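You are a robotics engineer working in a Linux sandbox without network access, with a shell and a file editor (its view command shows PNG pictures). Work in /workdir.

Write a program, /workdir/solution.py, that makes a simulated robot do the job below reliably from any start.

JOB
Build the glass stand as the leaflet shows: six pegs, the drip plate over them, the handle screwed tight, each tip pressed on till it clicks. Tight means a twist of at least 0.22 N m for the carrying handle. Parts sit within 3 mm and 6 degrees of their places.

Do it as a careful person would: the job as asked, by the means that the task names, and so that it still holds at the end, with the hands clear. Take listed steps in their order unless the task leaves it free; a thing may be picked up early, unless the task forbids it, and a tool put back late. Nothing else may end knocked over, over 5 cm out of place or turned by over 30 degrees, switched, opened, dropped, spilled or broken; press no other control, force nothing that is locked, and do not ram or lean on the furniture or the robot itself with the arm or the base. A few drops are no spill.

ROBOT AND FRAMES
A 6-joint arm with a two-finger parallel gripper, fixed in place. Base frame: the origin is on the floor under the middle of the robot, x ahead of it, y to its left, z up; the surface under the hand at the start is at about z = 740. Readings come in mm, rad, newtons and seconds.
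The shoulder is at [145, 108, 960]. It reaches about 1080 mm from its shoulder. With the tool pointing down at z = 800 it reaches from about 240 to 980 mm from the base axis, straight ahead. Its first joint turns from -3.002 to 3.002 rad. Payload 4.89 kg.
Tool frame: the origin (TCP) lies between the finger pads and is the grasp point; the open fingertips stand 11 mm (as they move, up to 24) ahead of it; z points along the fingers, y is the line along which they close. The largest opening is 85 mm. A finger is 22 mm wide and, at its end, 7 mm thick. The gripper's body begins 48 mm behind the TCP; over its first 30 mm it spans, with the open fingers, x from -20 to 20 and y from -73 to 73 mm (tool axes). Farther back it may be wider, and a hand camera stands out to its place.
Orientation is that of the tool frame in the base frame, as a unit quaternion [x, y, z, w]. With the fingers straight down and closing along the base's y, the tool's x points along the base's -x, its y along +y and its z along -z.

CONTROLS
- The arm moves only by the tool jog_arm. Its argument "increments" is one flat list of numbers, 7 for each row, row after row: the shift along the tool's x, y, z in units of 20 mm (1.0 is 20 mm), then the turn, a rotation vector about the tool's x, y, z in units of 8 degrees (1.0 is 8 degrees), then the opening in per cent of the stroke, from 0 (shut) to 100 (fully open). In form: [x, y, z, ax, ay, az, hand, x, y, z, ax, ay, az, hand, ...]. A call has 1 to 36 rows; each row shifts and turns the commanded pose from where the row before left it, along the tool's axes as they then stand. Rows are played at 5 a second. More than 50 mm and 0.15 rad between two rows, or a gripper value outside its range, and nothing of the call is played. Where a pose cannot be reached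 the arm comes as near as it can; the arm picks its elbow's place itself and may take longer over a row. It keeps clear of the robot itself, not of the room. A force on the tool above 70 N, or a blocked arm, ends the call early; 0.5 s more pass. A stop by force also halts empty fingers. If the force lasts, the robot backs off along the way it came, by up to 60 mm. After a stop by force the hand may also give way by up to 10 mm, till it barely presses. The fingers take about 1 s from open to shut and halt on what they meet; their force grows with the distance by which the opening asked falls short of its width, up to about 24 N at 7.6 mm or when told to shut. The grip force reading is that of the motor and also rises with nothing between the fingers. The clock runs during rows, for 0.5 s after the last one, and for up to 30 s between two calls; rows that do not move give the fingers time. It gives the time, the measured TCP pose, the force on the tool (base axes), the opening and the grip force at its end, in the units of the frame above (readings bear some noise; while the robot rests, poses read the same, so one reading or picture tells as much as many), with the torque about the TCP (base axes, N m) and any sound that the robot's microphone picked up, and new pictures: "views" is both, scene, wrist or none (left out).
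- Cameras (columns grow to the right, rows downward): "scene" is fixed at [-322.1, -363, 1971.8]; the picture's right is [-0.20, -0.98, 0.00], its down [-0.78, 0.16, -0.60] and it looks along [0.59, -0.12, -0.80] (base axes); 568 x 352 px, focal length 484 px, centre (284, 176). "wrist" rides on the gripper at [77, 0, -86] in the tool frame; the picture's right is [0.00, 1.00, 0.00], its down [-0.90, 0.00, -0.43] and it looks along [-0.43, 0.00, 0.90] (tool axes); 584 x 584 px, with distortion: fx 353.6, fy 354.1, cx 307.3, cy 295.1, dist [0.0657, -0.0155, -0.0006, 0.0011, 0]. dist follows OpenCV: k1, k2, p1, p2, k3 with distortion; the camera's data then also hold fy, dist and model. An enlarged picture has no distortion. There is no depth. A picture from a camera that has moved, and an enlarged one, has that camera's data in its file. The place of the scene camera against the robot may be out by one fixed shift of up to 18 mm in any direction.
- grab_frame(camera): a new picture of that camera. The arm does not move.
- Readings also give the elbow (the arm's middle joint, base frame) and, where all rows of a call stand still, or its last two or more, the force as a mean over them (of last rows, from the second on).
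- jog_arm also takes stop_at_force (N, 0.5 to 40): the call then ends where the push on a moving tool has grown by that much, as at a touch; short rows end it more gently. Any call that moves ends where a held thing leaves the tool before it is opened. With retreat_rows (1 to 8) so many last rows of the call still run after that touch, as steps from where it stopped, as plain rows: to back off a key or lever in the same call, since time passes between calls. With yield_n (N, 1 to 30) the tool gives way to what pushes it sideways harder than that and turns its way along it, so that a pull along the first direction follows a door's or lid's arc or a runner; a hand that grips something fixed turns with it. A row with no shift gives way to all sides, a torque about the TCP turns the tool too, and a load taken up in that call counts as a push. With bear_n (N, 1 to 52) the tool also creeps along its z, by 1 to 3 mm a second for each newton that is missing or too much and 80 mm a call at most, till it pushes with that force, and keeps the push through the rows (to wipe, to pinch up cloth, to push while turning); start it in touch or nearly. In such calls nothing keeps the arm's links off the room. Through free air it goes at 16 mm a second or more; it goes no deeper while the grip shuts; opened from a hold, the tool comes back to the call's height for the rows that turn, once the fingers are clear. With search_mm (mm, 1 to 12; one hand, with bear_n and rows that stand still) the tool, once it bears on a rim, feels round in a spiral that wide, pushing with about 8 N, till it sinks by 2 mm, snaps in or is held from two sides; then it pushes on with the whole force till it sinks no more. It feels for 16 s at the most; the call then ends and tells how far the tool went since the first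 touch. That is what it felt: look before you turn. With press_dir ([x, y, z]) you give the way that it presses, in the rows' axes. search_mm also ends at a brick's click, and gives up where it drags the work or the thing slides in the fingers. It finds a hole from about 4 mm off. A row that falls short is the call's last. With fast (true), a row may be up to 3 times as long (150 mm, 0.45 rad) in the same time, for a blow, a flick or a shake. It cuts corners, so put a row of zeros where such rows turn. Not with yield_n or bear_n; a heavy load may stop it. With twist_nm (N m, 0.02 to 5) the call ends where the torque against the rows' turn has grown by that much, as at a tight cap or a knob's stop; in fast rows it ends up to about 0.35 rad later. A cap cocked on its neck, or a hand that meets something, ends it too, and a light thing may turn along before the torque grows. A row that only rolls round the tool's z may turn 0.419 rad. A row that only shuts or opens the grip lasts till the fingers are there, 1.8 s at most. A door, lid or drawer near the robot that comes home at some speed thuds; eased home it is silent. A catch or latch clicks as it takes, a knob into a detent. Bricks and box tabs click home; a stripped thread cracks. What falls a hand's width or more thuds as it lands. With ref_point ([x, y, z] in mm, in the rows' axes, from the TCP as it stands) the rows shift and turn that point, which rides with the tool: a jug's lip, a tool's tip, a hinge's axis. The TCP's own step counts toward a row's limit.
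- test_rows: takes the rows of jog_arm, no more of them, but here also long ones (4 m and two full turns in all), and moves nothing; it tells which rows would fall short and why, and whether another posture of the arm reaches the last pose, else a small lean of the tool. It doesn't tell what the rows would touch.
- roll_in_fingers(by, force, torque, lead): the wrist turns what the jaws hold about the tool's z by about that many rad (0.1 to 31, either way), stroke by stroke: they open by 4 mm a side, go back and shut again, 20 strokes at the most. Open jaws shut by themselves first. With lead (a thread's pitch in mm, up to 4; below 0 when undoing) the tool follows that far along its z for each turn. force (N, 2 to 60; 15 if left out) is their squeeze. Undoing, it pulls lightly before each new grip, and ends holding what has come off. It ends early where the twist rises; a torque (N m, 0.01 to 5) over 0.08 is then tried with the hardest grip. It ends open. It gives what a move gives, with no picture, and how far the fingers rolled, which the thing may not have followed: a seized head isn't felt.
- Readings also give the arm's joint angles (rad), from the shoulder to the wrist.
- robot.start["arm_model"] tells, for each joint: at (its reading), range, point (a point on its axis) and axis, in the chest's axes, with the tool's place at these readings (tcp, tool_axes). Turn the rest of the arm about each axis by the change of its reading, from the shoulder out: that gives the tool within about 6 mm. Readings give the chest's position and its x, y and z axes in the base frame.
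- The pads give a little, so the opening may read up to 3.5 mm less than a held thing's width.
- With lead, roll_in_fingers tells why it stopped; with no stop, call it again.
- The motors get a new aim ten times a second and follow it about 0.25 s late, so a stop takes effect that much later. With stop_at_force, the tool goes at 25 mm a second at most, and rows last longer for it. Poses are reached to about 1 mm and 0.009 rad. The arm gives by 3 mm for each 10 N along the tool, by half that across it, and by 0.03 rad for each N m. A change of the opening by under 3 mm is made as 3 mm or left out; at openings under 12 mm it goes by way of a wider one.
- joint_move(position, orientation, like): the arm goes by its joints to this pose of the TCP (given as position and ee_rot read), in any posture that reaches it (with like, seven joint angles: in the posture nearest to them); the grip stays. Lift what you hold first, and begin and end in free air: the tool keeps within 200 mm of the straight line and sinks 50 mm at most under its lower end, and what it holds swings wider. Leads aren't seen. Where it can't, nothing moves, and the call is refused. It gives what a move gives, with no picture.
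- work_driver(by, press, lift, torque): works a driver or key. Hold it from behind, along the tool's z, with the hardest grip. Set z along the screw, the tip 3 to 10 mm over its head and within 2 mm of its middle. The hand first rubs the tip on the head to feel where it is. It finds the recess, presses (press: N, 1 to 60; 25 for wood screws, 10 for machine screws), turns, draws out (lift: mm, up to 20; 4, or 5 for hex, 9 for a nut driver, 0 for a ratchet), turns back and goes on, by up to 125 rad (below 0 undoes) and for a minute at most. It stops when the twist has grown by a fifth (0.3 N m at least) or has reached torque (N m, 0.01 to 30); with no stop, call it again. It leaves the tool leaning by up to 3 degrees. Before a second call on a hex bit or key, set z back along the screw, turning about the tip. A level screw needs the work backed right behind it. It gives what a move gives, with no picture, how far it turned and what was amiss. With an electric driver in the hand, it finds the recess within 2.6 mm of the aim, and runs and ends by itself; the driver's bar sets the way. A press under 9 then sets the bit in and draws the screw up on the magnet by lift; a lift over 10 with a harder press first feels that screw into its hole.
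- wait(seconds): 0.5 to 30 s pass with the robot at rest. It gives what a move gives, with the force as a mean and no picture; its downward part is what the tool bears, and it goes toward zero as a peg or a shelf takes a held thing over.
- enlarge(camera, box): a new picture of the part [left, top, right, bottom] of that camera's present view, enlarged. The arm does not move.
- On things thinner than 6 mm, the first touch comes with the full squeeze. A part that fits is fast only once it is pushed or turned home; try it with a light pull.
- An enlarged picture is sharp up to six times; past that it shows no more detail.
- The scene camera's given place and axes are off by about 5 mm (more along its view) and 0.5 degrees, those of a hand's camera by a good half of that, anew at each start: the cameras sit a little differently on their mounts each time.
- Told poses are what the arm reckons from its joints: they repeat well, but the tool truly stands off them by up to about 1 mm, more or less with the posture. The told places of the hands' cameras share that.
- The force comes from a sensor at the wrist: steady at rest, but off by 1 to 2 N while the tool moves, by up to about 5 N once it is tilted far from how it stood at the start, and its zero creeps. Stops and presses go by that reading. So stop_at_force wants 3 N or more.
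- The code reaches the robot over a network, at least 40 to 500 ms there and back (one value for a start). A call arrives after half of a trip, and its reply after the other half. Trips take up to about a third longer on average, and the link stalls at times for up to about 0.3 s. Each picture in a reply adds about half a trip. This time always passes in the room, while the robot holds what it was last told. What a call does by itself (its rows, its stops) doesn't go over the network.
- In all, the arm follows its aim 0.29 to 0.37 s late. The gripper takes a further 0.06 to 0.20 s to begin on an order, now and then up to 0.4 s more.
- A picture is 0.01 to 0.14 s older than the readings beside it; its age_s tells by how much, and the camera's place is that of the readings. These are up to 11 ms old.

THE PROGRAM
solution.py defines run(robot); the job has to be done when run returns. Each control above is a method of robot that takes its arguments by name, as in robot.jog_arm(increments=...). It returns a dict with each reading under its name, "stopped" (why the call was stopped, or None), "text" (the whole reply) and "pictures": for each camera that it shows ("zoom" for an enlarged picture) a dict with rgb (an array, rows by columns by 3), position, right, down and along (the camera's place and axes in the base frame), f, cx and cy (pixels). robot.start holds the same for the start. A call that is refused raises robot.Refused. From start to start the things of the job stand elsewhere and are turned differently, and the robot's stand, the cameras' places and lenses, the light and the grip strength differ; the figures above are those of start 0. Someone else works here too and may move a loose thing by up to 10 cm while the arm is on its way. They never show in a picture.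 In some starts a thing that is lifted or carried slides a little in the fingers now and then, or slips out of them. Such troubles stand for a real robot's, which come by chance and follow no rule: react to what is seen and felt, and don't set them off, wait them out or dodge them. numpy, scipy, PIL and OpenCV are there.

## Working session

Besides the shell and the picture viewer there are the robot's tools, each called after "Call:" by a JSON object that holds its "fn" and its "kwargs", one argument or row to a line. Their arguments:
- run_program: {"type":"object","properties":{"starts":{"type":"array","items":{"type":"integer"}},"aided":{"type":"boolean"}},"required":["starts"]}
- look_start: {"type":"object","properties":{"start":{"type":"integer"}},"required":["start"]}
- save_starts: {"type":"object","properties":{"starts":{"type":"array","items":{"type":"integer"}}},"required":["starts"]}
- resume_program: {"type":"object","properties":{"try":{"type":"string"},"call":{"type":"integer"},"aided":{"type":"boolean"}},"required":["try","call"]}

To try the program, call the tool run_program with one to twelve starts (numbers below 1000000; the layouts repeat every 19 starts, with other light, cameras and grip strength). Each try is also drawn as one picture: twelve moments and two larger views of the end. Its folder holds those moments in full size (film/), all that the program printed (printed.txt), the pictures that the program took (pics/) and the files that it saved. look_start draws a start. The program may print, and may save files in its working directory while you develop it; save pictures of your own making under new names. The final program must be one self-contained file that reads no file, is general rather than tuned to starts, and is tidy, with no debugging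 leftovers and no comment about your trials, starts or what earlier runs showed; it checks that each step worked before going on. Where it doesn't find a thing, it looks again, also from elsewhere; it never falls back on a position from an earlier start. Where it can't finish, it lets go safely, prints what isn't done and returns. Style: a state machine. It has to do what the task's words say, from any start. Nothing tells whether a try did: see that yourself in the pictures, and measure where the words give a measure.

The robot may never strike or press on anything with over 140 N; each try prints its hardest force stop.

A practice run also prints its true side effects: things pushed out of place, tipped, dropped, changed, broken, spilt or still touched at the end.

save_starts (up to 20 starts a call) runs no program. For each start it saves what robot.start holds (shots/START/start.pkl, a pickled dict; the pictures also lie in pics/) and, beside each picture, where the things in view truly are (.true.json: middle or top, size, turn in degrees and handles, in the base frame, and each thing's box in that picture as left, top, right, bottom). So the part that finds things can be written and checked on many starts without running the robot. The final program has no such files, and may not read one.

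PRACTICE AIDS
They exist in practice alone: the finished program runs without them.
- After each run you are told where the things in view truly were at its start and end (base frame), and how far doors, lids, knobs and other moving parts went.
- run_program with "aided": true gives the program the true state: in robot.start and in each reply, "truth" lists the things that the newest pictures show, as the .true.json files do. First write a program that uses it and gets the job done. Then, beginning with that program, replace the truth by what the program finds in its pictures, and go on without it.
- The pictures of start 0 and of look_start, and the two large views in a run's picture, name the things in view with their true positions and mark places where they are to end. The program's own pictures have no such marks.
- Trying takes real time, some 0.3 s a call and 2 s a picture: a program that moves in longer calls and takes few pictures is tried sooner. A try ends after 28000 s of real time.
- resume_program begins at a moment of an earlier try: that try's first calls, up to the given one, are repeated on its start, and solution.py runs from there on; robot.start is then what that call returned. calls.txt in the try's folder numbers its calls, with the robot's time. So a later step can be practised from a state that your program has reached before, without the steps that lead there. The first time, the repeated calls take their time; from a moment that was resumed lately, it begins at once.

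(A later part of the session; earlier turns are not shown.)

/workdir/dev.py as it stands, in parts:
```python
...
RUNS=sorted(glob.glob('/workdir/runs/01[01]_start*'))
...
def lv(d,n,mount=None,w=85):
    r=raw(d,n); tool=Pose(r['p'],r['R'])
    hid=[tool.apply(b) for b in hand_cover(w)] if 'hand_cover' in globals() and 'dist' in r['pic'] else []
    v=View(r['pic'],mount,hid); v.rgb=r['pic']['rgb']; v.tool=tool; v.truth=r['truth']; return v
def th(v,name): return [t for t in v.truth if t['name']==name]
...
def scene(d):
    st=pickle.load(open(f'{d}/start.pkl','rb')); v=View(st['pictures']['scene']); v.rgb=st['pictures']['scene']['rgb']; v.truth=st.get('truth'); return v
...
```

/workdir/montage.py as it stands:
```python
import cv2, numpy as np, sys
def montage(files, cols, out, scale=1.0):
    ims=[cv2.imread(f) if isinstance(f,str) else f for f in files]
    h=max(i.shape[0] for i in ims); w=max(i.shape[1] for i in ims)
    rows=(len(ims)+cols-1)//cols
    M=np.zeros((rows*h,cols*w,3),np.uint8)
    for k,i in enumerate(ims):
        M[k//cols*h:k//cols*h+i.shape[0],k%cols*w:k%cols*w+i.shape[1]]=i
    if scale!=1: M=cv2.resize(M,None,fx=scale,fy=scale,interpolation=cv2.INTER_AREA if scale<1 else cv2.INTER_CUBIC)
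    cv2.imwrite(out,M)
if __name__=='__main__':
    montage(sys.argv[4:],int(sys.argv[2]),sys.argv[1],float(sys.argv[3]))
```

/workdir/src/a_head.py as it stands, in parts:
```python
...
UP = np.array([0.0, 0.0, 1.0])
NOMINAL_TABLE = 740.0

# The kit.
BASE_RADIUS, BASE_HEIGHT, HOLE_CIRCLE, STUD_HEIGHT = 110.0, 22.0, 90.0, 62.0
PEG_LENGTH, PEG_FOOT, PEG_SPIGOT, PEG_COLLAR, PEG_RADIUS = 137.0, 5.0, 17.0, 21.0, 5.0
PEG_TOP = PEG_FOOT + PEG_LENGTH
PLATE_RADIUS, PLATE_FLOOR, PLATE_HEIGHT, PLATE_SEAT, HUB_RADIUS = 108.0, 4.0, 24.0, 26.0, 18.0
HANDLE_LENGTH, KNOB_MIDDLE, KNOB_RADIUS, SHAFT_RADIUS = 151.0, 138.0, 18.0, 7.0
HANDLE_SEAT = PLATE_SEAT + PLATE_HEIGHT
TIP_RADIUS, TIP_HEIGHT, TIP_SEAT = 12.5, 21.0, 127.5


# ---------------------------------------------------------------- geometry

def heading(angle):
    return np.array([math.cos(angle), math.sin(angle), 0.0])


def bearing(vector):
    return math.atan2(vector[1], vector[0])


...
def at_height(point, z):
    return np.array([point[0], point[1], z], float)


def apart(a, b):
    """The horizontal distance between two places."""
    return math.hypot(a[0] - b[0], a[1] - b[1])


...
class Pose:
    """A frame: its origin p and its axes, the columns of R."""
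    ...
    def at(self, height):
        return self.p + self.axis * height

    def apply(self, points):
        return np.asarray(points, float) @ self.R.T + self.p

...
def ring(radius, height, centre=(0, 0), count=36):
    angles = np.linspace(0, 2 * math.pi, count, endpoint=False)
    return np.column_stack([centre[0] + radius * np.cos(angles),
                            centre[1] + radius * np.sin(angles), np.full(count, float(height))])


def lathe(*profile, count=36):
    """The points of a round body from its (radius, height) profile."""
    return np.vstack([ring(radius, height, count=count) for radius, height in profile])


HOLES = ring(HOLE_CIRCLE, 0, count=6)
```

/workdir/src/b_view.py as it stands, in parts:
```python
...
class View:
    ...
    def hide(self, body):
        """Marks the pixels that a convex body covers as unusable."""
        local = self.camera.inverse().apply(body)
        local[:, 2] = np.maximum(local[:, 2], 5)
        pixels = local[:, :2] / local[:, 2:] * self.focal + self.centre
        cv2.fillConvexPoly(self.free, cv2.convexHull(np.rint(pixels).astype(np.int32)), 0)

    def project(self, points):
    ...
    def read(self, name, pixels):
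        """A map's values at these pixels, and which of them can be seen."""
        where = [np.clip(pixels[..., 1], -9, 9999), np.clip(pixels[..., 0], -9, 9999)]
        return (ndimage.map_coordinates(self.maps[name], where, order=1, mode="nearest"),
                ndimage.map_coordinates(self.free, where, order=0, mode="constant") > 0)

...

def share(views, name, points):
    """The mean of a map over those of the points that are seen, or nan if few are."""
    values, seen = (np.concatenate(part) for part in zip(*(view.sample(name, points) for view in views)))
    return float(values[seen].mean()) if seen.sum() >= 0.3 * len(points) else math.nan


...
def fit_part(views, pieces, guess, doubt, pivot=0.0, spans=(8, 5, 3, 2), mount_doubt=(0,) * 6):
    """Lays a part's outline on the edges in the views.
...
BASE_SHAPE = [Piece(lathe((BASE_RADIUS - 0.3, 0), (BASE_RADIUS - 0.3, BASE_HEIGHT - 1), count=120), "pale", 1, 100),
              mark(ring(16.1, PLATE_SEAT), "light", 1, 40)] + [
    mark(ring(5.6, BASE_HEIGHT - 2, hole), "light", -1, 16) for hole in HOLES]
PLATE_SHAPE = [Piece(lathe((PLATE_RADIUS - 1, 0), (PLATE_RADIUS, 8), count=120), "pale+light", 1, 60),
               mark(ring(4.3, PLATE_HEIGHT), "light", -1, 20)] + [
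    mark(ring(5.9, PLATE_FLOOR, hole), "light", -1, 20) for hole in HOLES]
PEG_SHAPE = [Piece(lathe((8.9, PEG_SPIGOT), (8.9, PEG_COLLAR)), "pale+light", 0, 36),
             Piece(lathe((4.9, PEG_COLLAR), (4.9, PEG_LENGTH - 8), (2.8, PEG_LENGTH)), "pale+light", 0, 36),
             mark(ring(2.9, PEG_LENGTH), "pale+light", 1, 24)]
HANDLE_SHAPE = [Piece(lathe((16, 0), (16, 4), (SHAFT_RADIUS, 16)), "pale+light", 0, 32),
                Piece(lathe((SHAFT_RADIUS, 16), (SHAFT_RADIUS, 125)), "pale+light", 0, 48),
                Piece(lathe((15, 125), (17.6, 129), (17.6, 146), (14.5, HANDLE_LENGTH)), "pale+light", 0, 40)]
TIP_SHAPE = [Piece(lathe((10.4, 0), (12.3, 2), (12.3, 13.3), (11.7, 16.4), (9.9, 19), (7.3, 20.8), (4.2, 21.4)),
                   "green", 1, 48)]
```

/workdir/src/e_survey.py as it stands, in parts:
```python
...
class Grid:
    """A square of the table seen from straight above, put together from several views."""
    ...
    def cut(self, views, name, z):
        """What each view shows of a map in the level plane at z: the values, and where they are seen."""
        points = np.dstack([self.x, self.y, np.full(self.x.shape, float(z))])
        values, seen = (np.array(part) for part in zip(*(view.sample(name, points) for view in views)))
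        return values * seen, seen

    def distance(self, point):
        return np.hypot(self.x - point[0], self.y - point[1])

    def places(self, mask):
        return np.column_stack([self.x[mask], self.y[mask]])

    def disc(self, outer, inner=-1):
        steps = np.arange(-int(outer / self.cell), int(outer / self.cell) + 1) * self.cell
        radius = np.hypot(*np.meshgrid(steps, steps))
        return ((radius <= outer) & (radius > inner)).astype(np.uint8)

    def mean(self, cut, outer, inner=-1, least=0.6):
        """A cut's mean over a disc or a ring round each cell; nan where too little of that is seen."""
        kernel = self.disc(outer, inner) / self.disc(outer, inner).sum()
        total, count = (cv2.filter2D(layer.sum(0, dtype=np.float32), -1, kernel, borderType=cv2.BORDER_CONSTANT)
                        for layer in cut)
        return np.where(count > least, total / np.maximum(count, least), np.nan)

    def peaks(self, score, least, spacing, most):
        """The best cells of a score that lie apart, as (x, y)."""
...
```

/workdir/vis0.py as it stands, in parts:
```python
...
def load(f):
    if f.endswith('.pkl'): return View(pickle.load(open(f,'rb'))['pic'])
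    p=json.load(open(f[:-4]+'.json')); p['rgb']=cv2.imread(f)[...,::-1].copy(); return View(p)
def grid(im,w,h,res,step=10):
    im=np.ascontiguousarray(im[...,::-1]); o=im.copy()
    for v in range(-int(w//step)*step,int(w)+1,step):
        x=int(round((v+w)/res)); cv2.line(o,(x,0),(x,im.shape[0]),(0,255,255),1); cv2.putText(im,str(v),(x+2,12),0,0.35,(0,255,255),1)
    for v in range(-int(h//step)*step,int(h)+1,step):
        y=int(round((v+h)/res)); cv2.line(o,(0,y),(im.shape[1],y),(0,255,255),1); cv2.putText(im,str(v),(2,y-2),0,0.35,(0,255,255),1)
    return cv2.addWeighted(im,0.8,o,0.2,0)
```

View /workdir/m1.png

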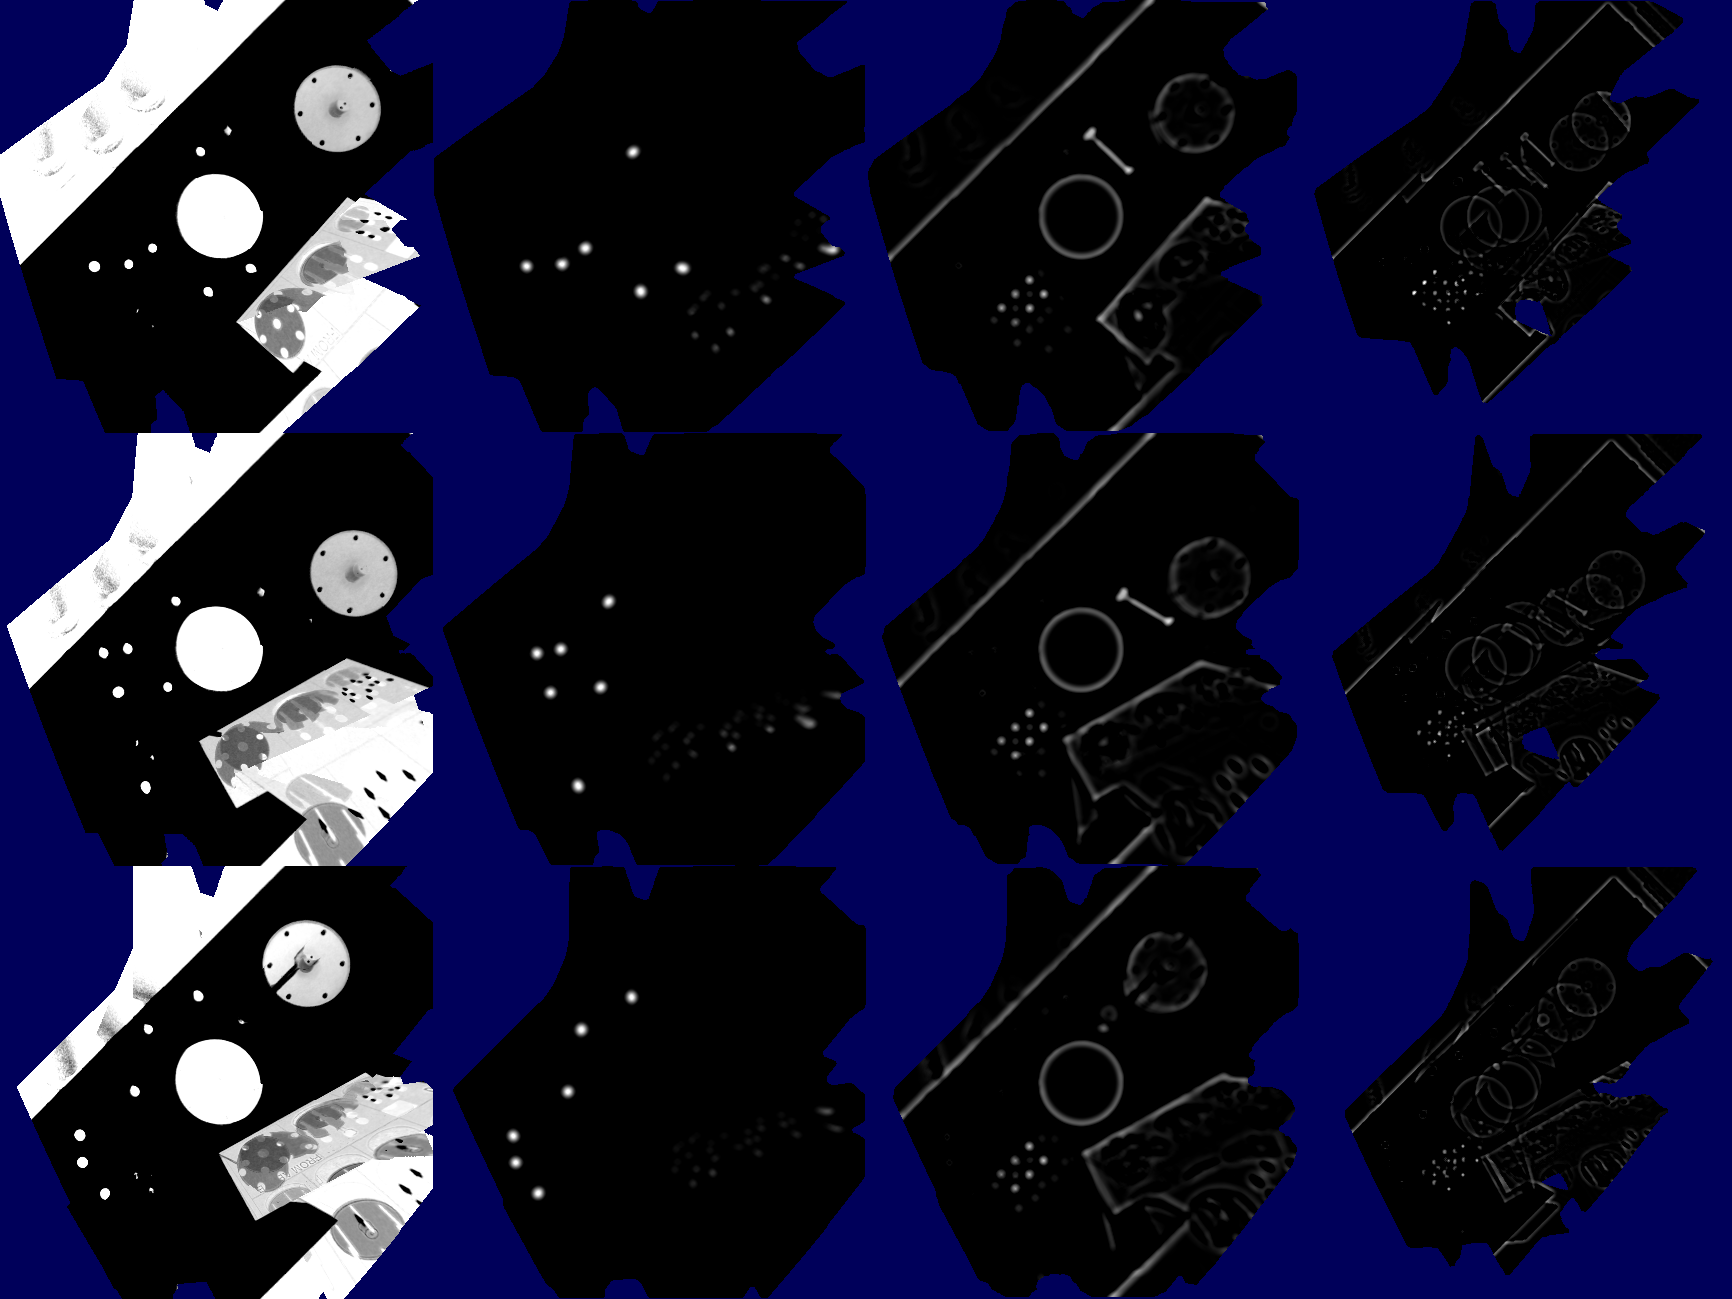

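```bash
cd /workdir && cat >> src/b_view.py <<'E'


def rod_balls(radius, low, high):
    """Balls (x, y, z, radius) that fill an upright rod."""
    heights = np.linspace(low + radius, high - radius, max(1, round((high - low) / radius / 1.5)))
    return np.array([(0, 0, z, radius) for z in heights], float)


def disc_balls(radius, low, high):
    """Balls that fill a level disc."""
    size = (high - low) / 2
    pitch = max(1.3 * size, 9)
    circles = np.linspace(0, radius - size, 1 + math.ceil((radius - size) / pitch))
    middles = np.vstack([ring(r, low + size, count=1 + int(2 * math.pi * r / pitch)) for r in circles])
    return np.column_stack([middles, np.full(len(middles), size)])


def moved(balls, pose):
    return np.column_stack([pose.apply(balls[:, :3]), balls[:, 3]])


@dataclass(eq=False)
class Kind:
    """A kind of part. Its frame has z along its axis and the origin at its foot."""
    name: str
    shape: list
    balls: np.ndarray
    length: float
    radius: float


BASE = Kind("base", BASE_SHAPE, np.vstack([disc_balls(BASE_RADIUS, 0, BASE_HEIGHT), rod_balls(4, 22, STUD_HEIGHT)]),
            BASE_HEIGHT, BASE_RADIUS)
PEG = Kind("peg", PEG_SHAPE, np.vstack([rod_balls(PEG_RADIUS, 0, PEG_LENGTH), disc_balls(9, 16, 22)]), PEG_LENGTH, 9)
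PLATE = Kind("drip plate", PLATE_SHAPE, np.vstack([disc_balls(PLATE_RADIUS, 0, 8), disc_balls(HUB_RADIUS, 8, 24)]),
             PLATE_HEIGHT, PLATE_RADIUS)
HANDLE = Kind("handle", HANDLE_SHAPE, np.vstack([disc_balls(16, 0, 8), rod_balls(SHAFT_RADIUS, 4, 130),
                                                 disc_balls(KNOB_RADIUS + 1, 125, HANDLE_LENGTH)]), HANDLE_LENGTH, 17)
TIP = Kind("tip", TIP_SHAPE, disc_balls(TIP_RADIUS, 0, TIP_HEIGHT), TIP_HEIGHT, TIP_RADIUS)


@dataclass(eq=False)
class Thing:
    kind: Kind
    pose: Pose

    @property
    def balls(self):
        return moved(self.kind.balls, self.pose)

    @property
    def middle(self):
        return self.pose.at(self.kind.length / 2)

    @property
    def upright(self):
        return self.pose.lean < 0.5
E
sed -i 's/"green", 1, 48)\]/"green+light", 0, 48)]/' src/b_view.py
cat >> src/e_survey.py <<'E'


def disc_spots(views, grid, look, radius, z):
    """Places where a disc of this look lies on bare wood."""
    inside = grid.mean(grid.cut(views, look, z), radius - 3)
    around = grid.mean(grid.cut(views, "foreign", z), radius + 25, radius + 3, least=0.4)
    return grid.peaks(inside - around, 0.3, radius, 3)


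def find_wheel(views, grid, table, kind, mount_doubt=(0,) * 6):
    """The pose of the base or of the drip plate, with its x towards a hole, or None."""
    look, face = ("dark", BASE_HEIGHT - 2) if kind is BASE else ("white", PLATE_FLOOR)
    holes = np.vstack([ring(3, face, hole, 6) for hole in HOLES])
    for spot in disc_spots(views, grid, look, kind.radius, table + face):
        rim, _ = fit_part(views, kind.shape[:1], Pose.upright(at_height(spot, table)), (8, 8, 0, 0, 0, 0),
                          spans=(12, 8, 5), mount_doubt=mount_doubt)
        guess = min((Pose.upright(rim.p, yaw) for yaw in np.linspace(0, SIXTH, 30, endpoint=False)),
                    key=lambda pose: share(views, "light", pose.apply(holes), otherwise=9))
        pose, quality = fit_part(views, kind.shape, guess, (4, 4, 0, 0, 0, 0.05), mount_doubt=mount_doubt)
        if quality > 0.5:
            return pose
    return None


def find_wood(views, grid, table):
    """The cells where bare wood is seen, and how far each cell lies inside the table's edge."""
    foreign, seen = grid.cut(views, "foreign", table)
    wood = cv2.morphologyEx((seen & (foreign < 0.3)).any(0).astype(np.uint8), cv2.MORPH_OPEN, grid.disc(8))
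    labels, count = ndimage.label(wood)
    if not count:
        raise Trouble("the table is not in view")
    wood = labels == 1 + np.argmax(np.bincount(labels.ravel())[1:])
    top = cv2.fillConvexPoly(np.zeros(wood.shape, np.uint8), cv2.convexHull(np.argwhere(wood)[:, ::-1].copy()), 1)
    return wood, ndimage.distance_transform_edt(np.pad(top, 1))[1:-1, 1:-1] * grid.cell


def find_leaflet(views, grid, table, unknown, base):
    """The leaflet's corners (front foot, ridge and back foot, for either side) among the unknown cells, or None."""
    white = grid.mean(grid.cut(views, "white", table), 6) > 0.3
    labels, count = ndimage.label(cv2.morphologyEx(unknown.astype(np.uint8), cv2.MORPH_OPEN, grid.disc(25)))
    sizes = ndimage.sum(white, labels, 1 + np.arange(count)) * grid.cell ** 2
    if not count or sizes.max() < 4000:
        return None
    cells = grid.places(labels == 1 + sizes.argmax())

    def front(angle):
        depth = cells @ heading(angle)[:2]
        return cells[depth < depth.min() + 12]

    angle = max(bearing(cells.mean(0) - base[:2]) + np.linspace(-0.9, 0.9, 120), key=lambda a: len(front(a)))
    back, side = heading(angle), heading(angle + math.pi / 2)
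    depth, across = (front(angle) @ back[:2]).min(), front(angle) @ side[:2]
    half = max(np.ptp(across) + 24, LEAFLET_WIDTH) / 2
    middle = (across.min() + across.max()) / 2
    return np.array([[back * (depth + k * LEAFLET_DEPTH / 2) + side * end + UP * (table + LEAFLET_HEIGHT * (k == 1))
                      for k in range(3)] for end in (middle - half, middle + half)])


def leaflet_balls(corners):
    sides = [np.vstack([np.linspace(foot, ridge, 16), np.linspace(ridge, heel, 10)]) for foot, ridge, heel in corners]
    middles = np.linspace(*sides, 24).reshape(-1, 3)
    return np.column_stack([middles, np.full(len(middles), 5.0)])


def holder_balls(places, table):
    """The block that the pegs are delivered in, from the places where they stood."""
    middle, size, angle = cv2.minAreaRect(np.array(places, np.float32)[:, :2])
    xs, ys = (np.linspace(-1, 1, 2 + int(side / 12 + 3)) * (side / 2 + 18) for side in size)
    balls = np.array([(x, y, BASE_HEIGHT / 2, BASE_HEIGHT / 2) for x in xs for y in ys])
    return moved(balls, Pose.upright(at_height(middle, table), math.radians(angle)))


def best_fits(views, kind, guesses, doubt, least, spans=(8, 5, 3, 2)):
    """The things that the guesses settle on, the surest first, each of them once."""
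    fits = [fit_part(views, kind.shape, guess, doubt, kind.length / 2, spans) for guess in guesses]
    found = []
    for pose, quality in sorted(fits, key=lambda fit: -fit[1]):
        thing = Thing(kind, pose)
        if quality > least and all(apart(thing.middle, other.middle) > 18 for other in found):
            found.append(thing)
    return found


def blob(views, grid, look, z, radius, gap):
    """How well each cell shows a small disc of this look at height z."""
    return grid.mean(grid.cut(views, look, z), radius) - grid.mean(grid.cut(views, look, z), gap + 8, gap)


def find_standing_pegs(views, grid, table, allowed):
    collars = np.clip(blob(views, grid, "grey", table + PEG_FOOT + PEG_COLLAR, 8, 14), 0, 1)
    tops = ndimage.maximum_filter(np.nan_to_num(blob(views, grid, "grey", table + PEG_TOP, 3, 7)), 3)
    spots = grid.peaks(np.sqrt(collars * np.clip(tops, 0, 1)) * allowed, 0.2, 20, 9)
    guesses = [Pose.upright(at_height(spot, table + PEG_FOOT)) for spot in spots]
    return best_fits(views, PEG, guesses, (3, 3, 0, 0, 0, 0), 0.6, spans=(5, 3, 2))


def rod_guesses(views, grid, kind, z, allowed):
    """Poses in which a bright rod may lie level with its axis at height z."""
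    shine = np.nan_to_num(grid.mean(grid.cut(views, "grey", z), grid.cell), nan=1.0).astype(np.float32)
    steps = np.arange(-int(70 / grid.cell), int(70 / grid.cell) + 1) * grid.cell
    x, y = np.meshgrid(steps, steps)
    angles, scores = np.linspace(0, math.pi, 40, endpoint=False), []
    for angle in angles:
        along, across = x * math.cos(angle) + y * math.sin(angle), y * math.cos(angle) - x * math.sin(angle)
        strips = [((np.abs(along) < half) & (np.abs(across - offset) < 3.5)).astype(np.float32)
                  for half, offset in ((kind.length / 2 - 2, 0), (35, -14), (35, 14))]
        rod, left, right = (cv2.filter2D(shine, -1, strip / strip.sum()) for strip in strips)
        scores.append(rod - np.maximum(left, right))
    guesses = []
    for spot in grid.peaks(np.max(scores, axis=0) * allowed, 0.3, 45, 3):
        axis = heading(angles[np.argmax(np.array(scores)[:, grid.distance(spot) < 0.1])])
        guesses += [Pose.along(at_height(spot, z) - way * kind.length / 2, way) for way in (axis, -axis)]
    return guesses


def has_knob(views, pose):
    return share(views, "dark", pose.apply(lathe((6, KNOB_MIDDLE - 4), (6, KNOB_MIDDLE + 4), count=6))) > 0.6


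def find_handle(views, grid, table, allowed):
    knobs = grid.peaks(blob(views, grid, "dark", table + KNOB_MIDDLE, 13, 25) * allowed, 0.3, 30, 2)
    found = best_fits(views, HANDLE, [Pose.upright(at_height(spot, table)) for spot in knobs], (4, 4, 0, 0, 0, 0), 0.55)
    lying = rod_guesses(views, grid, HANDLE, table + HANDLE.radius, allowed)
    found += best_fits(views, HANDLE, [pose for pose in lying if has_knob(views, pose)],
                       (3, 5, 8, 0.1, 0.06, 0), 0.55, spans=(12, 8, 5, 3, 2))
    return [thing for thing in found if has_knob(views, thing.pose)][:1]


def find_tips(views, grid, table, allowed):
    spots = grid.peaks(grid.mean(grid.cut(views, "teal", table + TIP_HEIGHT / 2), 8) * allowed, 0.5, 22, 9)
    return best_fits(views, TIP, [Pose.upright(at_height(spot, table)) for spot in spots], (4, 4, 0, 0, 0, 0), 0.5,
                     spans=(5, 3, 2))
E
python3 - <<'E'
s=open('/workdir/src/a_head.py').read()
s=s.replace("NOMINAL_TABLE = 740.0\n","SIXTH = math.pi / 3\nNOMINAL_TABLE = 740.0\n")
s=s.replace("TIP_RADIUS, TIP_HEIGHT, TIP_SEAT = 12.5, 21.0, 127.5\n",'''TIP_RADIUS, TIP_HEIGHT, TIP_SEAT = 12.5, 21.0, 127.5
LEAFLET_WIDTH, LEAFLET_DEPTH, LEAFLET_HEIGHT = 420.0, 193.0, 265.0


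class Trouble(Exception):
    """A step did not go as it should."""
''')
open('/workdir/src/a_head.py','w').write(s)
s=open('/workdir/src/b_view.py').read()
s=s.replace('''def share(views, name, points):
    """The mean of a map over those of the points that are seen, or nan if few are."""''','''def share(views, name, points, otherwise=math.nan):
    """The mean of a map over those of the points that are seen, unless few of them are."""''').replace("0.3 * len(points) else math.nan","0.3 * len(points) else otherwise")
open('/workdir/src/b_view.py','w').write(s)
E
cat > t7.py <<'E'
from dev import *
ims=[]
MD=(3,3,4,.005,.005,.005)
for d in RUNS:
    t0=time.time(); sc=scene(d); sp=disc_spots([sc],Grid((300,0),1000,6),'dark',110,762)
    vs=[lv(d,f'sur{k}') for k in range(4)]; T=lv(d,'cal2').truth+[t for v in vs for t in v.truth]
    tr=lambda n:[np.array(t['centre']) for t in T if t['name']==n]
    err=lambda th,n:min(apart(th.middle,c) for c in tr(n))
    g=Grid(sp[0],600,2.5); base=find_wheel(vs,g,740,BASE,MD); plate=find_wheel(vs,g,740,PLATE)
    wood,inside=find_wood(vs,g,740); allowed=(g.distance(base.p)>112)&(g.distance(plate.p)>110)
    lf=find_leaflet(vs,g,740,allowed&~wood&(inside>0),base.p)
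    for v in vs: v.hide(lf.reshape(-1,3))
    allowed&=inside>0
    pegs=find_standing_pegs(vs,g,740,allowed); han=find_handle(vs,g,740,allowed); tips=find_tips(vs,g,740,allowed)
    print(d[-8:],len(sp),'sc %.0f base %.1f plate %.1f'%(apart(sp[0],tr('glass stand base')[0]),apart(base.p,tr('glass stand base')[0]),apart(plate.p,tr('drip plate')[0])),'pegs',np.array([err(t,'chrome peg') for t in pegs]).round(0),'han',[(round(err(t,'carrying handle'),1),round(math.degrees(t.pose.lean))) for t in han],'tips',np.array([err(t,'peg tip') for t in tips]).round(0),round(time.time()-t0,1))
    v=vs[2]; im=v.rgb[...,::-1].copy()
    for b in np.vstack([leaflet_balls(lf),holder_balls([t.pose.p for t in pegs],740)]+[t.balls for t in han]): cv2.circle(im,tuple(np.rint(v.project(b[:3])).astype(int).clip(-999,999).tolist()),1,(0,0,255),-1)
    im2=sc.rgb[...,::-1].copy()
    for b in np.vstack([leaflet_balls(lf),holder_balls([t.pose.p for t in pegs],740)]): cv2.circle(im2,tuple(np.rint(sc.project(b[:3])).astype(int).clip(-999,999).tolist()),0,(0,0,255),-1)
    ims.append(cv2.resize(im2,(568,352)))
montage(ims[:12],3,'m1.png')
E
python3 t7.py
```

```text
start100 1 sc 16 base 4.9 plate 4.8 pegs [5. 5. 6. 6. 5.] han [(4.3, 87)] tips [6. 4. 3. 3. 3. 3.] 3.3Traceback (most recent call last):
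  File "/workdir/t7.py", line 17, in <module>
    for b in np.vstack([leaflet_balls(lf),holder_balls([t.pose.p for t in pegs],740)]+[t.balls for t in han]): cv2.circle(im,tuple(np.rint(v.project(b[:3])).astype(int).clip(-999,999).tolist()),1,(0,0,255),-1)
                                          ~~~~~~~~~~~~^^^^^^^^^^^^^^^^^^^^^^^^^^^^^^
  File "/workdir/src/e_survey.py", line 111, in holder_balls
    middle, size, angle = cv2.minAreaRect(np.array(places, np.float32)[:, :2])
                          ~~~~~~~~~~~~~~~^^^^^^^^^^^^^^^^^^^^^^^^^^^^^^^^^^^^^
cv2.error: OpenCV(4.12.0) /io/opencv/modules/imgproc/src/convhull.cpp:143: error: (-215:Assertion failed) total >= 0 && (depth == CV_32F || depth == CV_32S) in function 'convexHull'
```

View /workdir/m1.png

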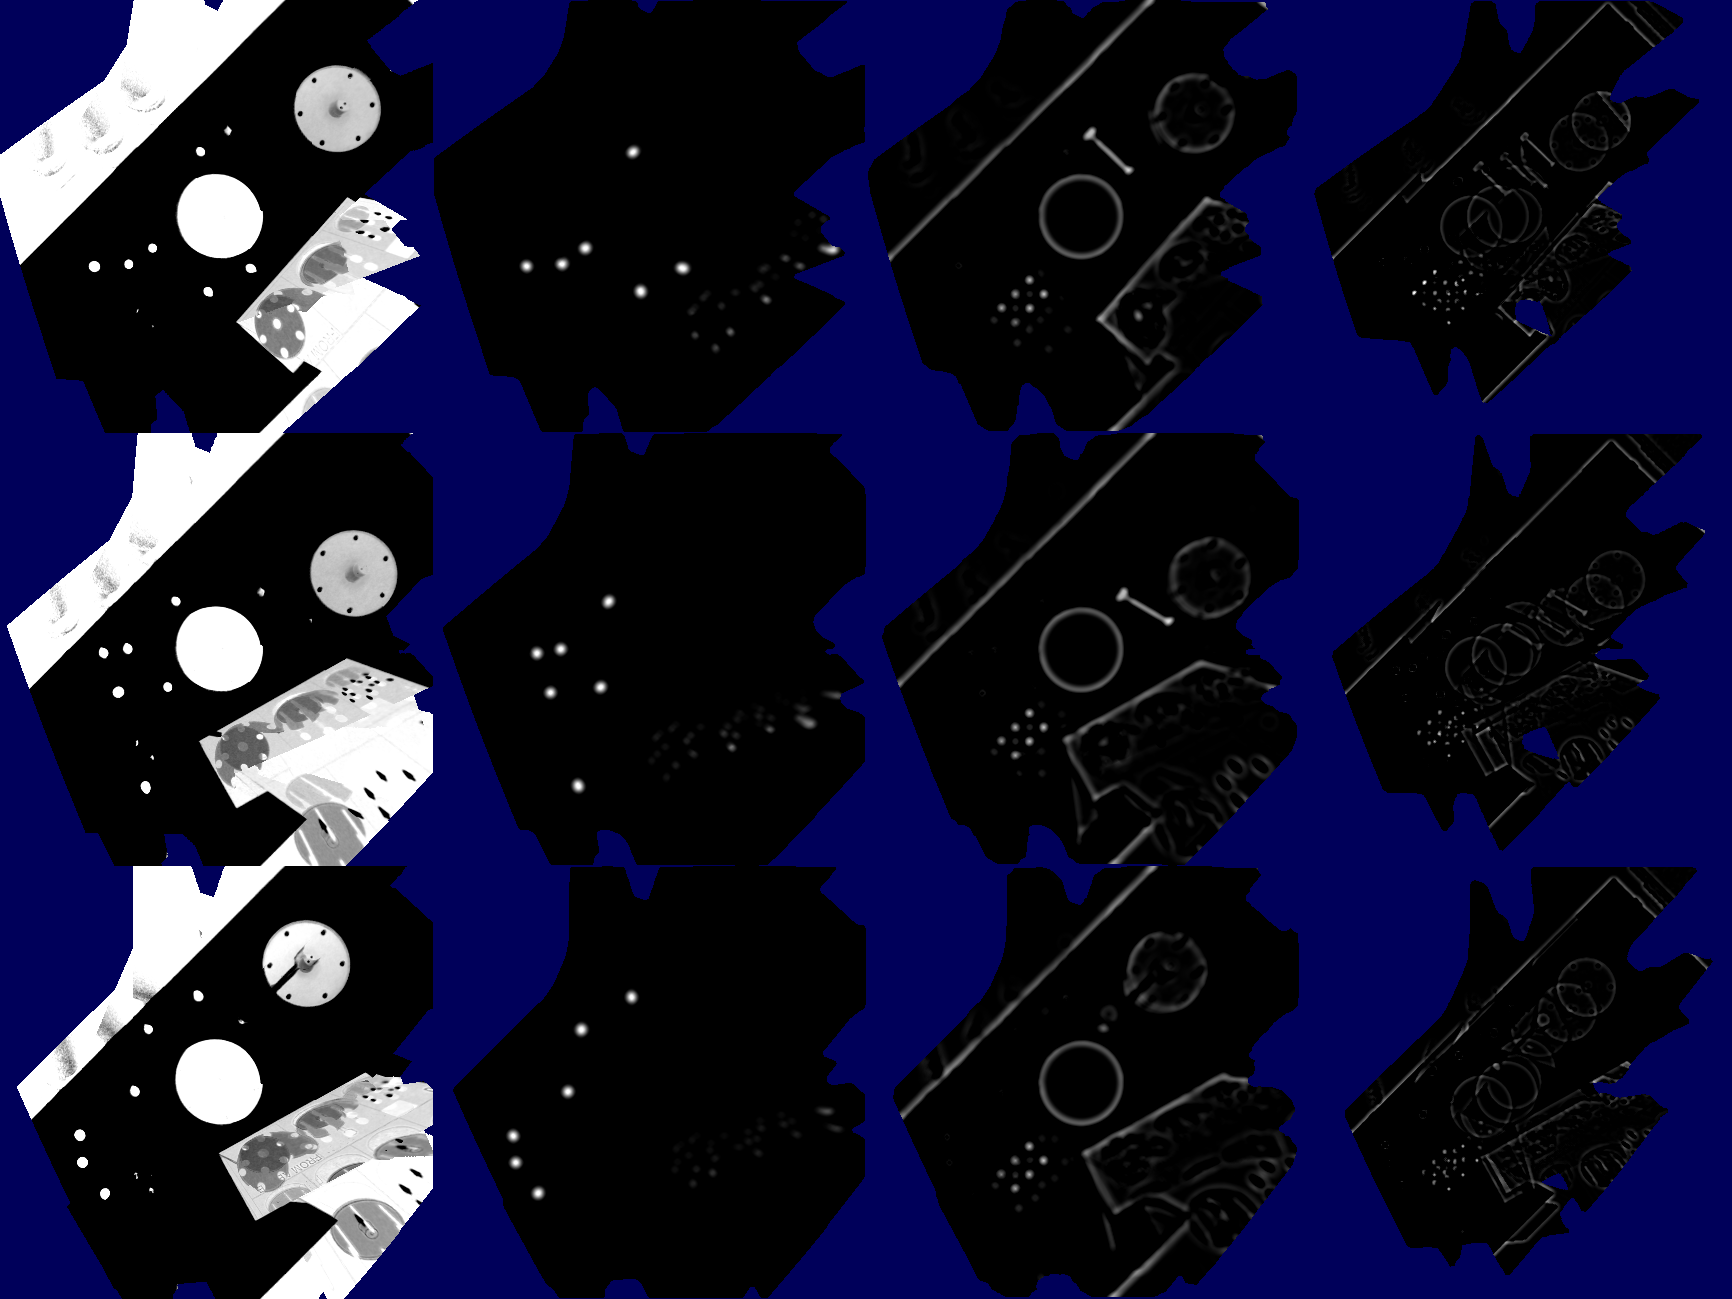

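```bash
cd /workdir && sed -i 's/cv2.minAreaRect(np.array(places, np.float32)\[:, :2\])/cv2.minAreaRect(np.array([place[:2] for place in places], np.float32))/' src/e_survey.py && python3 t7.py && python3 - <<'E'
import cv2
im=cv2.imread('/workdir/m1.png'); cv2.imwrite('/workdir/m2.png',im[:704])
E
```

```text
start100 1 sc 16 base 4.9 plate 4.8 pegs [5. 5. 6. 6. 5.] han [(4.3, 87)] tips [6. 4. 3. 3. 3. 3.] 3.1
start101 3 sc 6 base 4.2 plate 4.9 pegs [6. 6. 6. 5.] han [(4.4, 91)] tips [5. 4. 5. 4. 5. 4.] 2.9
start102 2 sc 14 base 3.7 plate 3.4 pegs [5. 4. 4. 4. 4. 5.] han [(3.0, 85)] tips [5. 4. 3. 3. 3. 4.] 2.9
start103 1 sc 14 base 3.6 plate 3.6 pegs [3. 3. 4. 4. 4. 3.] han [(2.4, 88)] tips [4. 3. 3. 3. 3.] 3.2
start104 1 sc 5 base 4.9 plate 4.5 pegs [5. 5. 6. 6. 5. 5.] han [(2.1, 90)] tips [6. 5. 5. 3. 4. 3.] 3.1
_start95 2 sc 6 base 2.1 plate 3.1 pegs [3. 2. 3. 3. 3.] han [(3.4, 91)] tips [3. 2. 2. 2. 2. 2.] 2.9
_start96 2 sc 16 base 5.7 plate 5.7 pegs [5. 6. 5. 5. 5. 6.] han [(4.0, 89)] tips [5. 6. 4. 4. 6. 5.] 3.1
_start97 1 sc 6 base 4.6 plate 3.7 pegs [4. 5. 5. 4.] han [(2.9, 86)] tips [3. 4. 3. 3. 3. 4.] 3.1
_start98 2 sc 9 base 3.9 plate 3.4 pegs [4. 4. 4. 5. 4.] han [(5.0, 88)] tips [4. 4. 3. 3. 3. 3.] 2.9
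_start99 2 sc 11 base 4.7 plate 4.6 pegs [6. 5. 6. 6. 5.] han [(3.5, 88)] tips [6. 5. 5. 3. 4. 4.] 2.9
start107 2 sc 13 base 3.7 plate 3.5 pegs [ 4.  4.  5.  5.  4.  4. 92.] han [] tips [4. 4. 3. 3. 3. 3.] 2.9
start108 1 sc 12 base 3.2 plate 3.3 pegs [4. 4. 4. 4. 3. 3.] han [(3.4, 0)] tips [4. 4. 3. 2. 2. 3.] 3.0
start109 1 sc 14 base 3.0 plate 2.1 pegs [3. 4. 4. 3. 3. 3.] han [(3.3, 94)] tips [2. 2. 2. 2. 2. 3.] 3.1
start113 3 sc 8 base 3.4 plate 3.7 pegs [4. 4. 5. 4. 4. 4.] han [(2.6, 90)] tips [5. 4. 4. 4. 3. 3.] 3.0
```

View /workdir/m2.png

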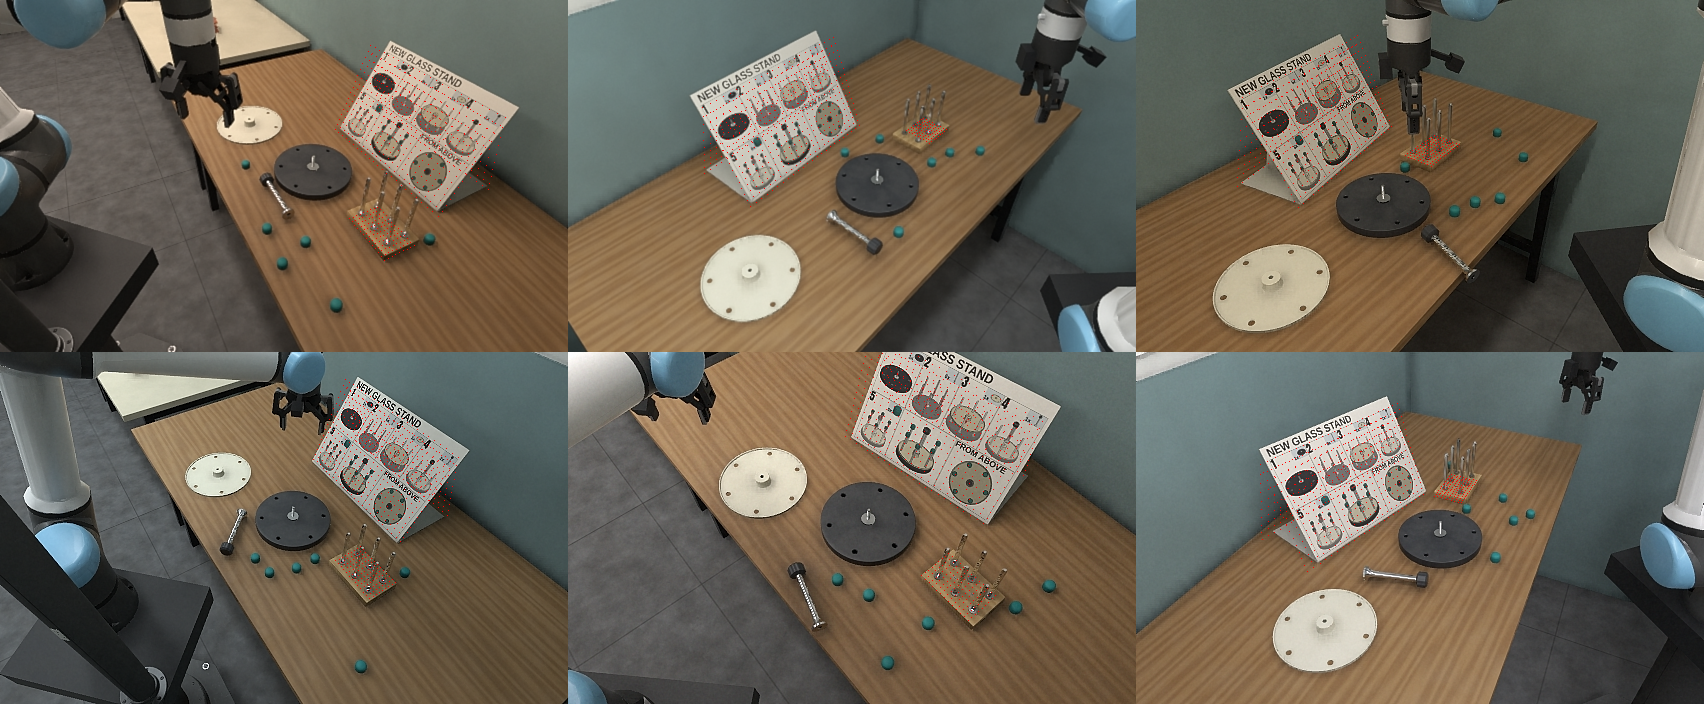

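```bash
cd /workdir && python3 - <<'E'
s=open('/workdir/src/e_survey.py').read()
s=s.replace('''    return np.array([[back * (depth + k * LEAFLET_DEPTH / 2) + side * end + UP * (table + LEAFLET_HEIGHT * (k == 1))
                      for k in range(3)] for end in (middle - half, middle + half)])''','''    profile = [(0, 0), (LEAFLET_DEPTH - 8, LEAFLET_HEIGHT), (LEAFLET_DEPTH, 0)]
    return np.array([[back * (depth + behind) + side * end + UP * (table + height) for behind, height in profile]
                     for end in (middle - half, middle + half)])''')
s=s.replace('''    sides = [np.vstack([np.linspace(foot, ridge, 16), np.linspace(ridge, heel, 10)]) for foot, ridge, heel in corners]
    middles = np.linspace(*sides, 24).reshape(-1, 3)''','''    sides = [np.vstack([np.linspace(foot, ridge, 20), np.linspace(ridge, heel, 10), np.linspace(heel, foot, 8)])
             for foot, ridge, heel in corners]
    middles = np.linspace(*sides, 24).reshape(-1, 3)''')
open('/workdir/src/e_survey.py','w').write(s)
E
cat > t8.py <<'E'
from dev import *
ims=[]
M=pickle.load(open('mounts.pkl','rb'))
for d in RUNS:
    vs=[lv(d,n,M[d]) for n in ['sur0','sur1','sur2','sur3','cal2','hold0']]; T=[t for v in vs for t in v.truth]
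    tr=lambda n:[np.array(t['centre']) for t in T if t['name']==n]
    err=lambda p,n:min(apart(p,c) for c in tr(n))
    B=tr('glass stand base')[0]; g=Grid(B,600,2.5); plate=find_wheel(vs,g,740,PLATE)
    wood,inside=find_wood(vs,g,740); allowed=(g.distance(B)>112)&(g.distance(plate.p)>110)
    lf=find_leaflet(vs,g,740,allowed&~wood&(inside>0),B)
    for v in vs: v.hide(lf.reshape(-1,3))
    allowed&=inside>0
    collars=blob(vs,g,'grey',766,8,14); tops = ndimage.maximum_filter(np.nan_to_num(blob(vs, g, "grey", 882, 3, 7)), 3)
    out=[]
    for s in g.peaks(collars*allowed,0.15,20,14):
        k=g.distance(s)<.1; p,q=fit_part(vs,PEG_SHAPE,Pose.upright(at_height(s,745)),(3,3,0,0,0,0),spans=(5,3,2))
        out.append('%s%02.0f/%02.0f/%02.0f'%('*' if err(s,'chrome peg')<5 else ' ',collars[k][0]*100,tops[k][0]*100,q*100))
    print(d[-3:],' '.join(out))
    o=[]
    for p in rod_guesses(vs,g,HANDLE,757,allowed):
        f,q=fit_part(vs,HANDLE_SHAPE,p,(3,5,8,.1,.06,0),75,(12,8,5,3,2)); o.append((round(err(p.at(75),'carrying handle')),has_knob(vs,p),round(q,2),round(err(f.at(75.5),'carrying handle'),1)))
    print('    ',o)
    sc=scene(d); im2=sc.rgb[...,::-1].copy()
    for b in leaflet_balls(lf): cv2.circle(im2,tuple(np.rint(sc.project(b[:3])).astype(int).clip(-999,999).tolist()),0,(0,0,255),-1)
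    ims.append(cv2.resize(im2,(568,352)))
montage(ims[:3],3,'m1.png')
E
python3 t8.py
```

```text
100  81/00/37 *76/77/78 *75/71/69 *71/59/85  68/-0/33  66/26/26  65/00/00 *63/55/76 *59/60/89 *58/63/80  56/-2/27  56/20/27  55/17/31  55/00/43
     [(4, True, 0.62, 1.8), (5, False, 0.57, 2.7), (44, False, 0.34, 25.7), (43, False, 0.49, 29.0), (292, True, 0.12, 298.7), (291, False, 0.09, 295.5)]
101  75/-2/35 *74/55/81 *73/55/68 *72/66/74  66/-2/36 *61/61/71 *59/65/82  53/35/38  49/39/29  49/39/33  49/35/29  44/00/00  43/01/09  40/00/33
     [(3, True, 0.66, 1.8), (3, False, 0.49, 0.9), (555, False, 0.0, 554.7), (555, False, 0.0, 554.7), (48, False, 0.36, 28.4), (47, False, 0.38, 26.6)]
102  78/00/00 *78/61/73 *77/76/77  74/-0/17 *68/60/84 *66/49/74  56/00/50 *55/55/89 *54/58/87  51/00/42  49/-3/17  49/23/18  43/00/48  42/00/59
     [(586, False, 0.0, 585.9), (585, False, 0.0, 585.9), (3, False, 0.55, 2.2), (4, True, 0.62, 1.6), (542, False, 0.0, 541.3), (541, False, 0.0, 541.3)]
103 *76/66/79 *72/64/75  65/-5/32  64/00/35  63/00/29 *57/55/87  57/44/41  56/12/31  55/00/57 *54/30/79  52/00/25  52/-4/22  51/00/35  50/00/28
     [(3, False, 0.56, 1.9), (3, True, 0.68, 1.3), (44, False, 0.37, 28.2), (45, False, 0.32, 49.6), (647, False, 0.28, 640.7), (646, False, 0.33, 640.8)]
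104 *79/62/80 *76/74/76  75/00/23  72/00/26  68/18/19 *64/58/89 *63/64/86  57/00/28 *57/58/84  56/00/23 *53/53/92  52/01/25  51/00/43  51/01/26
     [(5, True, 0.69, 1.8), (6, False, 0.52, 1.9), (832, False, 0.0, 831.9), (832, False, 0.0, 831.9), (591, False, 0.12, 585.2), (590, False, 0.18, 585.7)]
t95  80/11/40 *77/59/80 *74/69/70 *73/64/79  72/00/35  70/-0/16 *67/45/72  67/00/35  66/11/30  56/08/33 *56/60/78 *55/69/88  55/00/17  52/38/30
     [(4, True, 0.73, 0.2), (4, False, 0.6, 0.6), (293, False, 0.0, 293.0), (293, False, 0.0, 293.0), (47, False, 0.37, 28.1), (46, False, 0.43, 27.2)]
t96  80/-0/45 *74/57/86  72/24/32 *70/77/76 *68/57/72 *60/52/78  57/20/33  57/34/35  56/26/33 *55/54/86  55/-0/35  53/00/47  50/00/35 *49/53/88
     [(4, False, 0.57, 1.0), (4, True, 0.62, 0.8), (907, False, 0.0, 907.0), (907, False, 0.0, 907.0), (48, False, 0.48, 26.5), (49, False, 0.43, 53.3)]
t97 *78/85/73  77/00/40 *74/53/64  73/00/38 *68/51/76  68/18/31 *64/42/69 *57/64/83  53/-6/34  53/-0/31  51/00/18 *50/56/88  47/00/37  47/-2/30
     [(6, False, 0.55, 3.0), (7, True, 0.66, 0.7), (367, True, 0.19, 371.9), (366, False, 0.14, 369.2), (39, False, 0.33, 45.9), (38, False, 0.3, 27.5)]
t98 *73/79/73 *73/60/83 *72/66/66  68/00/39  64/00/37  62/00/24 *62/45/75  59/00/00 *57/57/80 *56/56/87  52/08/31  51/00/59  50/00/41  47/00/35
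     [(5, False, 0.51, 0.6), (4, True, 0.71, 0.9), (42, False, 0.29, 31.5), (43, False, 0.25, 33.1), (102, False, 0.33, 94.1), (101, False, 0.25, 92.4)]
t99 *75/64/70 *75/80/79 *72/58/80  71/00/00  69/-0/25  66/00/32 *66/54/68 *57/58/86  57/-0/28  56/-8/26  53/-0/21 *50/58/74  43/00/35  42/13/28
     [(4, True, 0.72, 1.5), (5, False, 0.53, 1.4), (43, False, 0.34, 38.9), (42, False, 0.45, 27.2), (835, False, 0.0, 835.6), (836, False, 0.0, 835.6)]
107  85/28/33 *80/69/78  80/00/50  77/00/76 *74/58/75  71/-2/32 *67/60/86 *61/42/77  57/-2/37  56/30/27  55/-1/27  55/00/58  55/-1/26 *52/58/85
     [(7, False, 0.5, 10.3), (8, True, 0.48, 0.3), (52, False, 0.42, 45.8), (53, False, 0.38, 62.9), (615, False, 0.28, 618.2), (616, False, 0.25, 616.8)]
108 *77/68/76 *74/69/77 *68/55/87 *57/40/75  54/00/50 *51/55/88  50/-9/05  49/00/50  48/00/35  46/00/25  45/00/00  44/-16/35  44/00/29  43/00/13
     [(597, False, 0.18, 592.0), (596, False, 0.18, 596.9), (223, True, 0.1, 220.6), (222, False, 0.25, 240.4), (356, False, 0.47, 357.5), (356, False, 0.33, 354.7)]
109 *77/81/79 *76/57/76  72/00/59  67/00/35  67/00/27 *67/56/90  65/15/36  65/00/33 *61/66/84  57/00/33  56/-4/34 *55/52/86  55/-0/41  54/04/31
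     [(5, False, 0.46, 0.9), (6, True, 0.56, 1.0), (51, False, 0.32, 51.2), (52, False, 0.35, 49.3), (246, False, 0.42, 243.0), (246, False, 0.36, 243.1)]
113 *75/76/74  73/26/37  72/-0/27  72/00/44 *70/55/82  70/00/00 *69/67/77 *63/35/77  62/00/46  55/00/45  54/26/37  54/-0/34  53/12/32 *52/55/89
     [(5, False, 0.49, 0.9), (6, True, 0.63, 1.2), (51, False, 0.35, 46.1), (52, False, 0.33, 44.8), (724, False, 0.07, 724.7), (724, False, 0.14, 724.4)]
```

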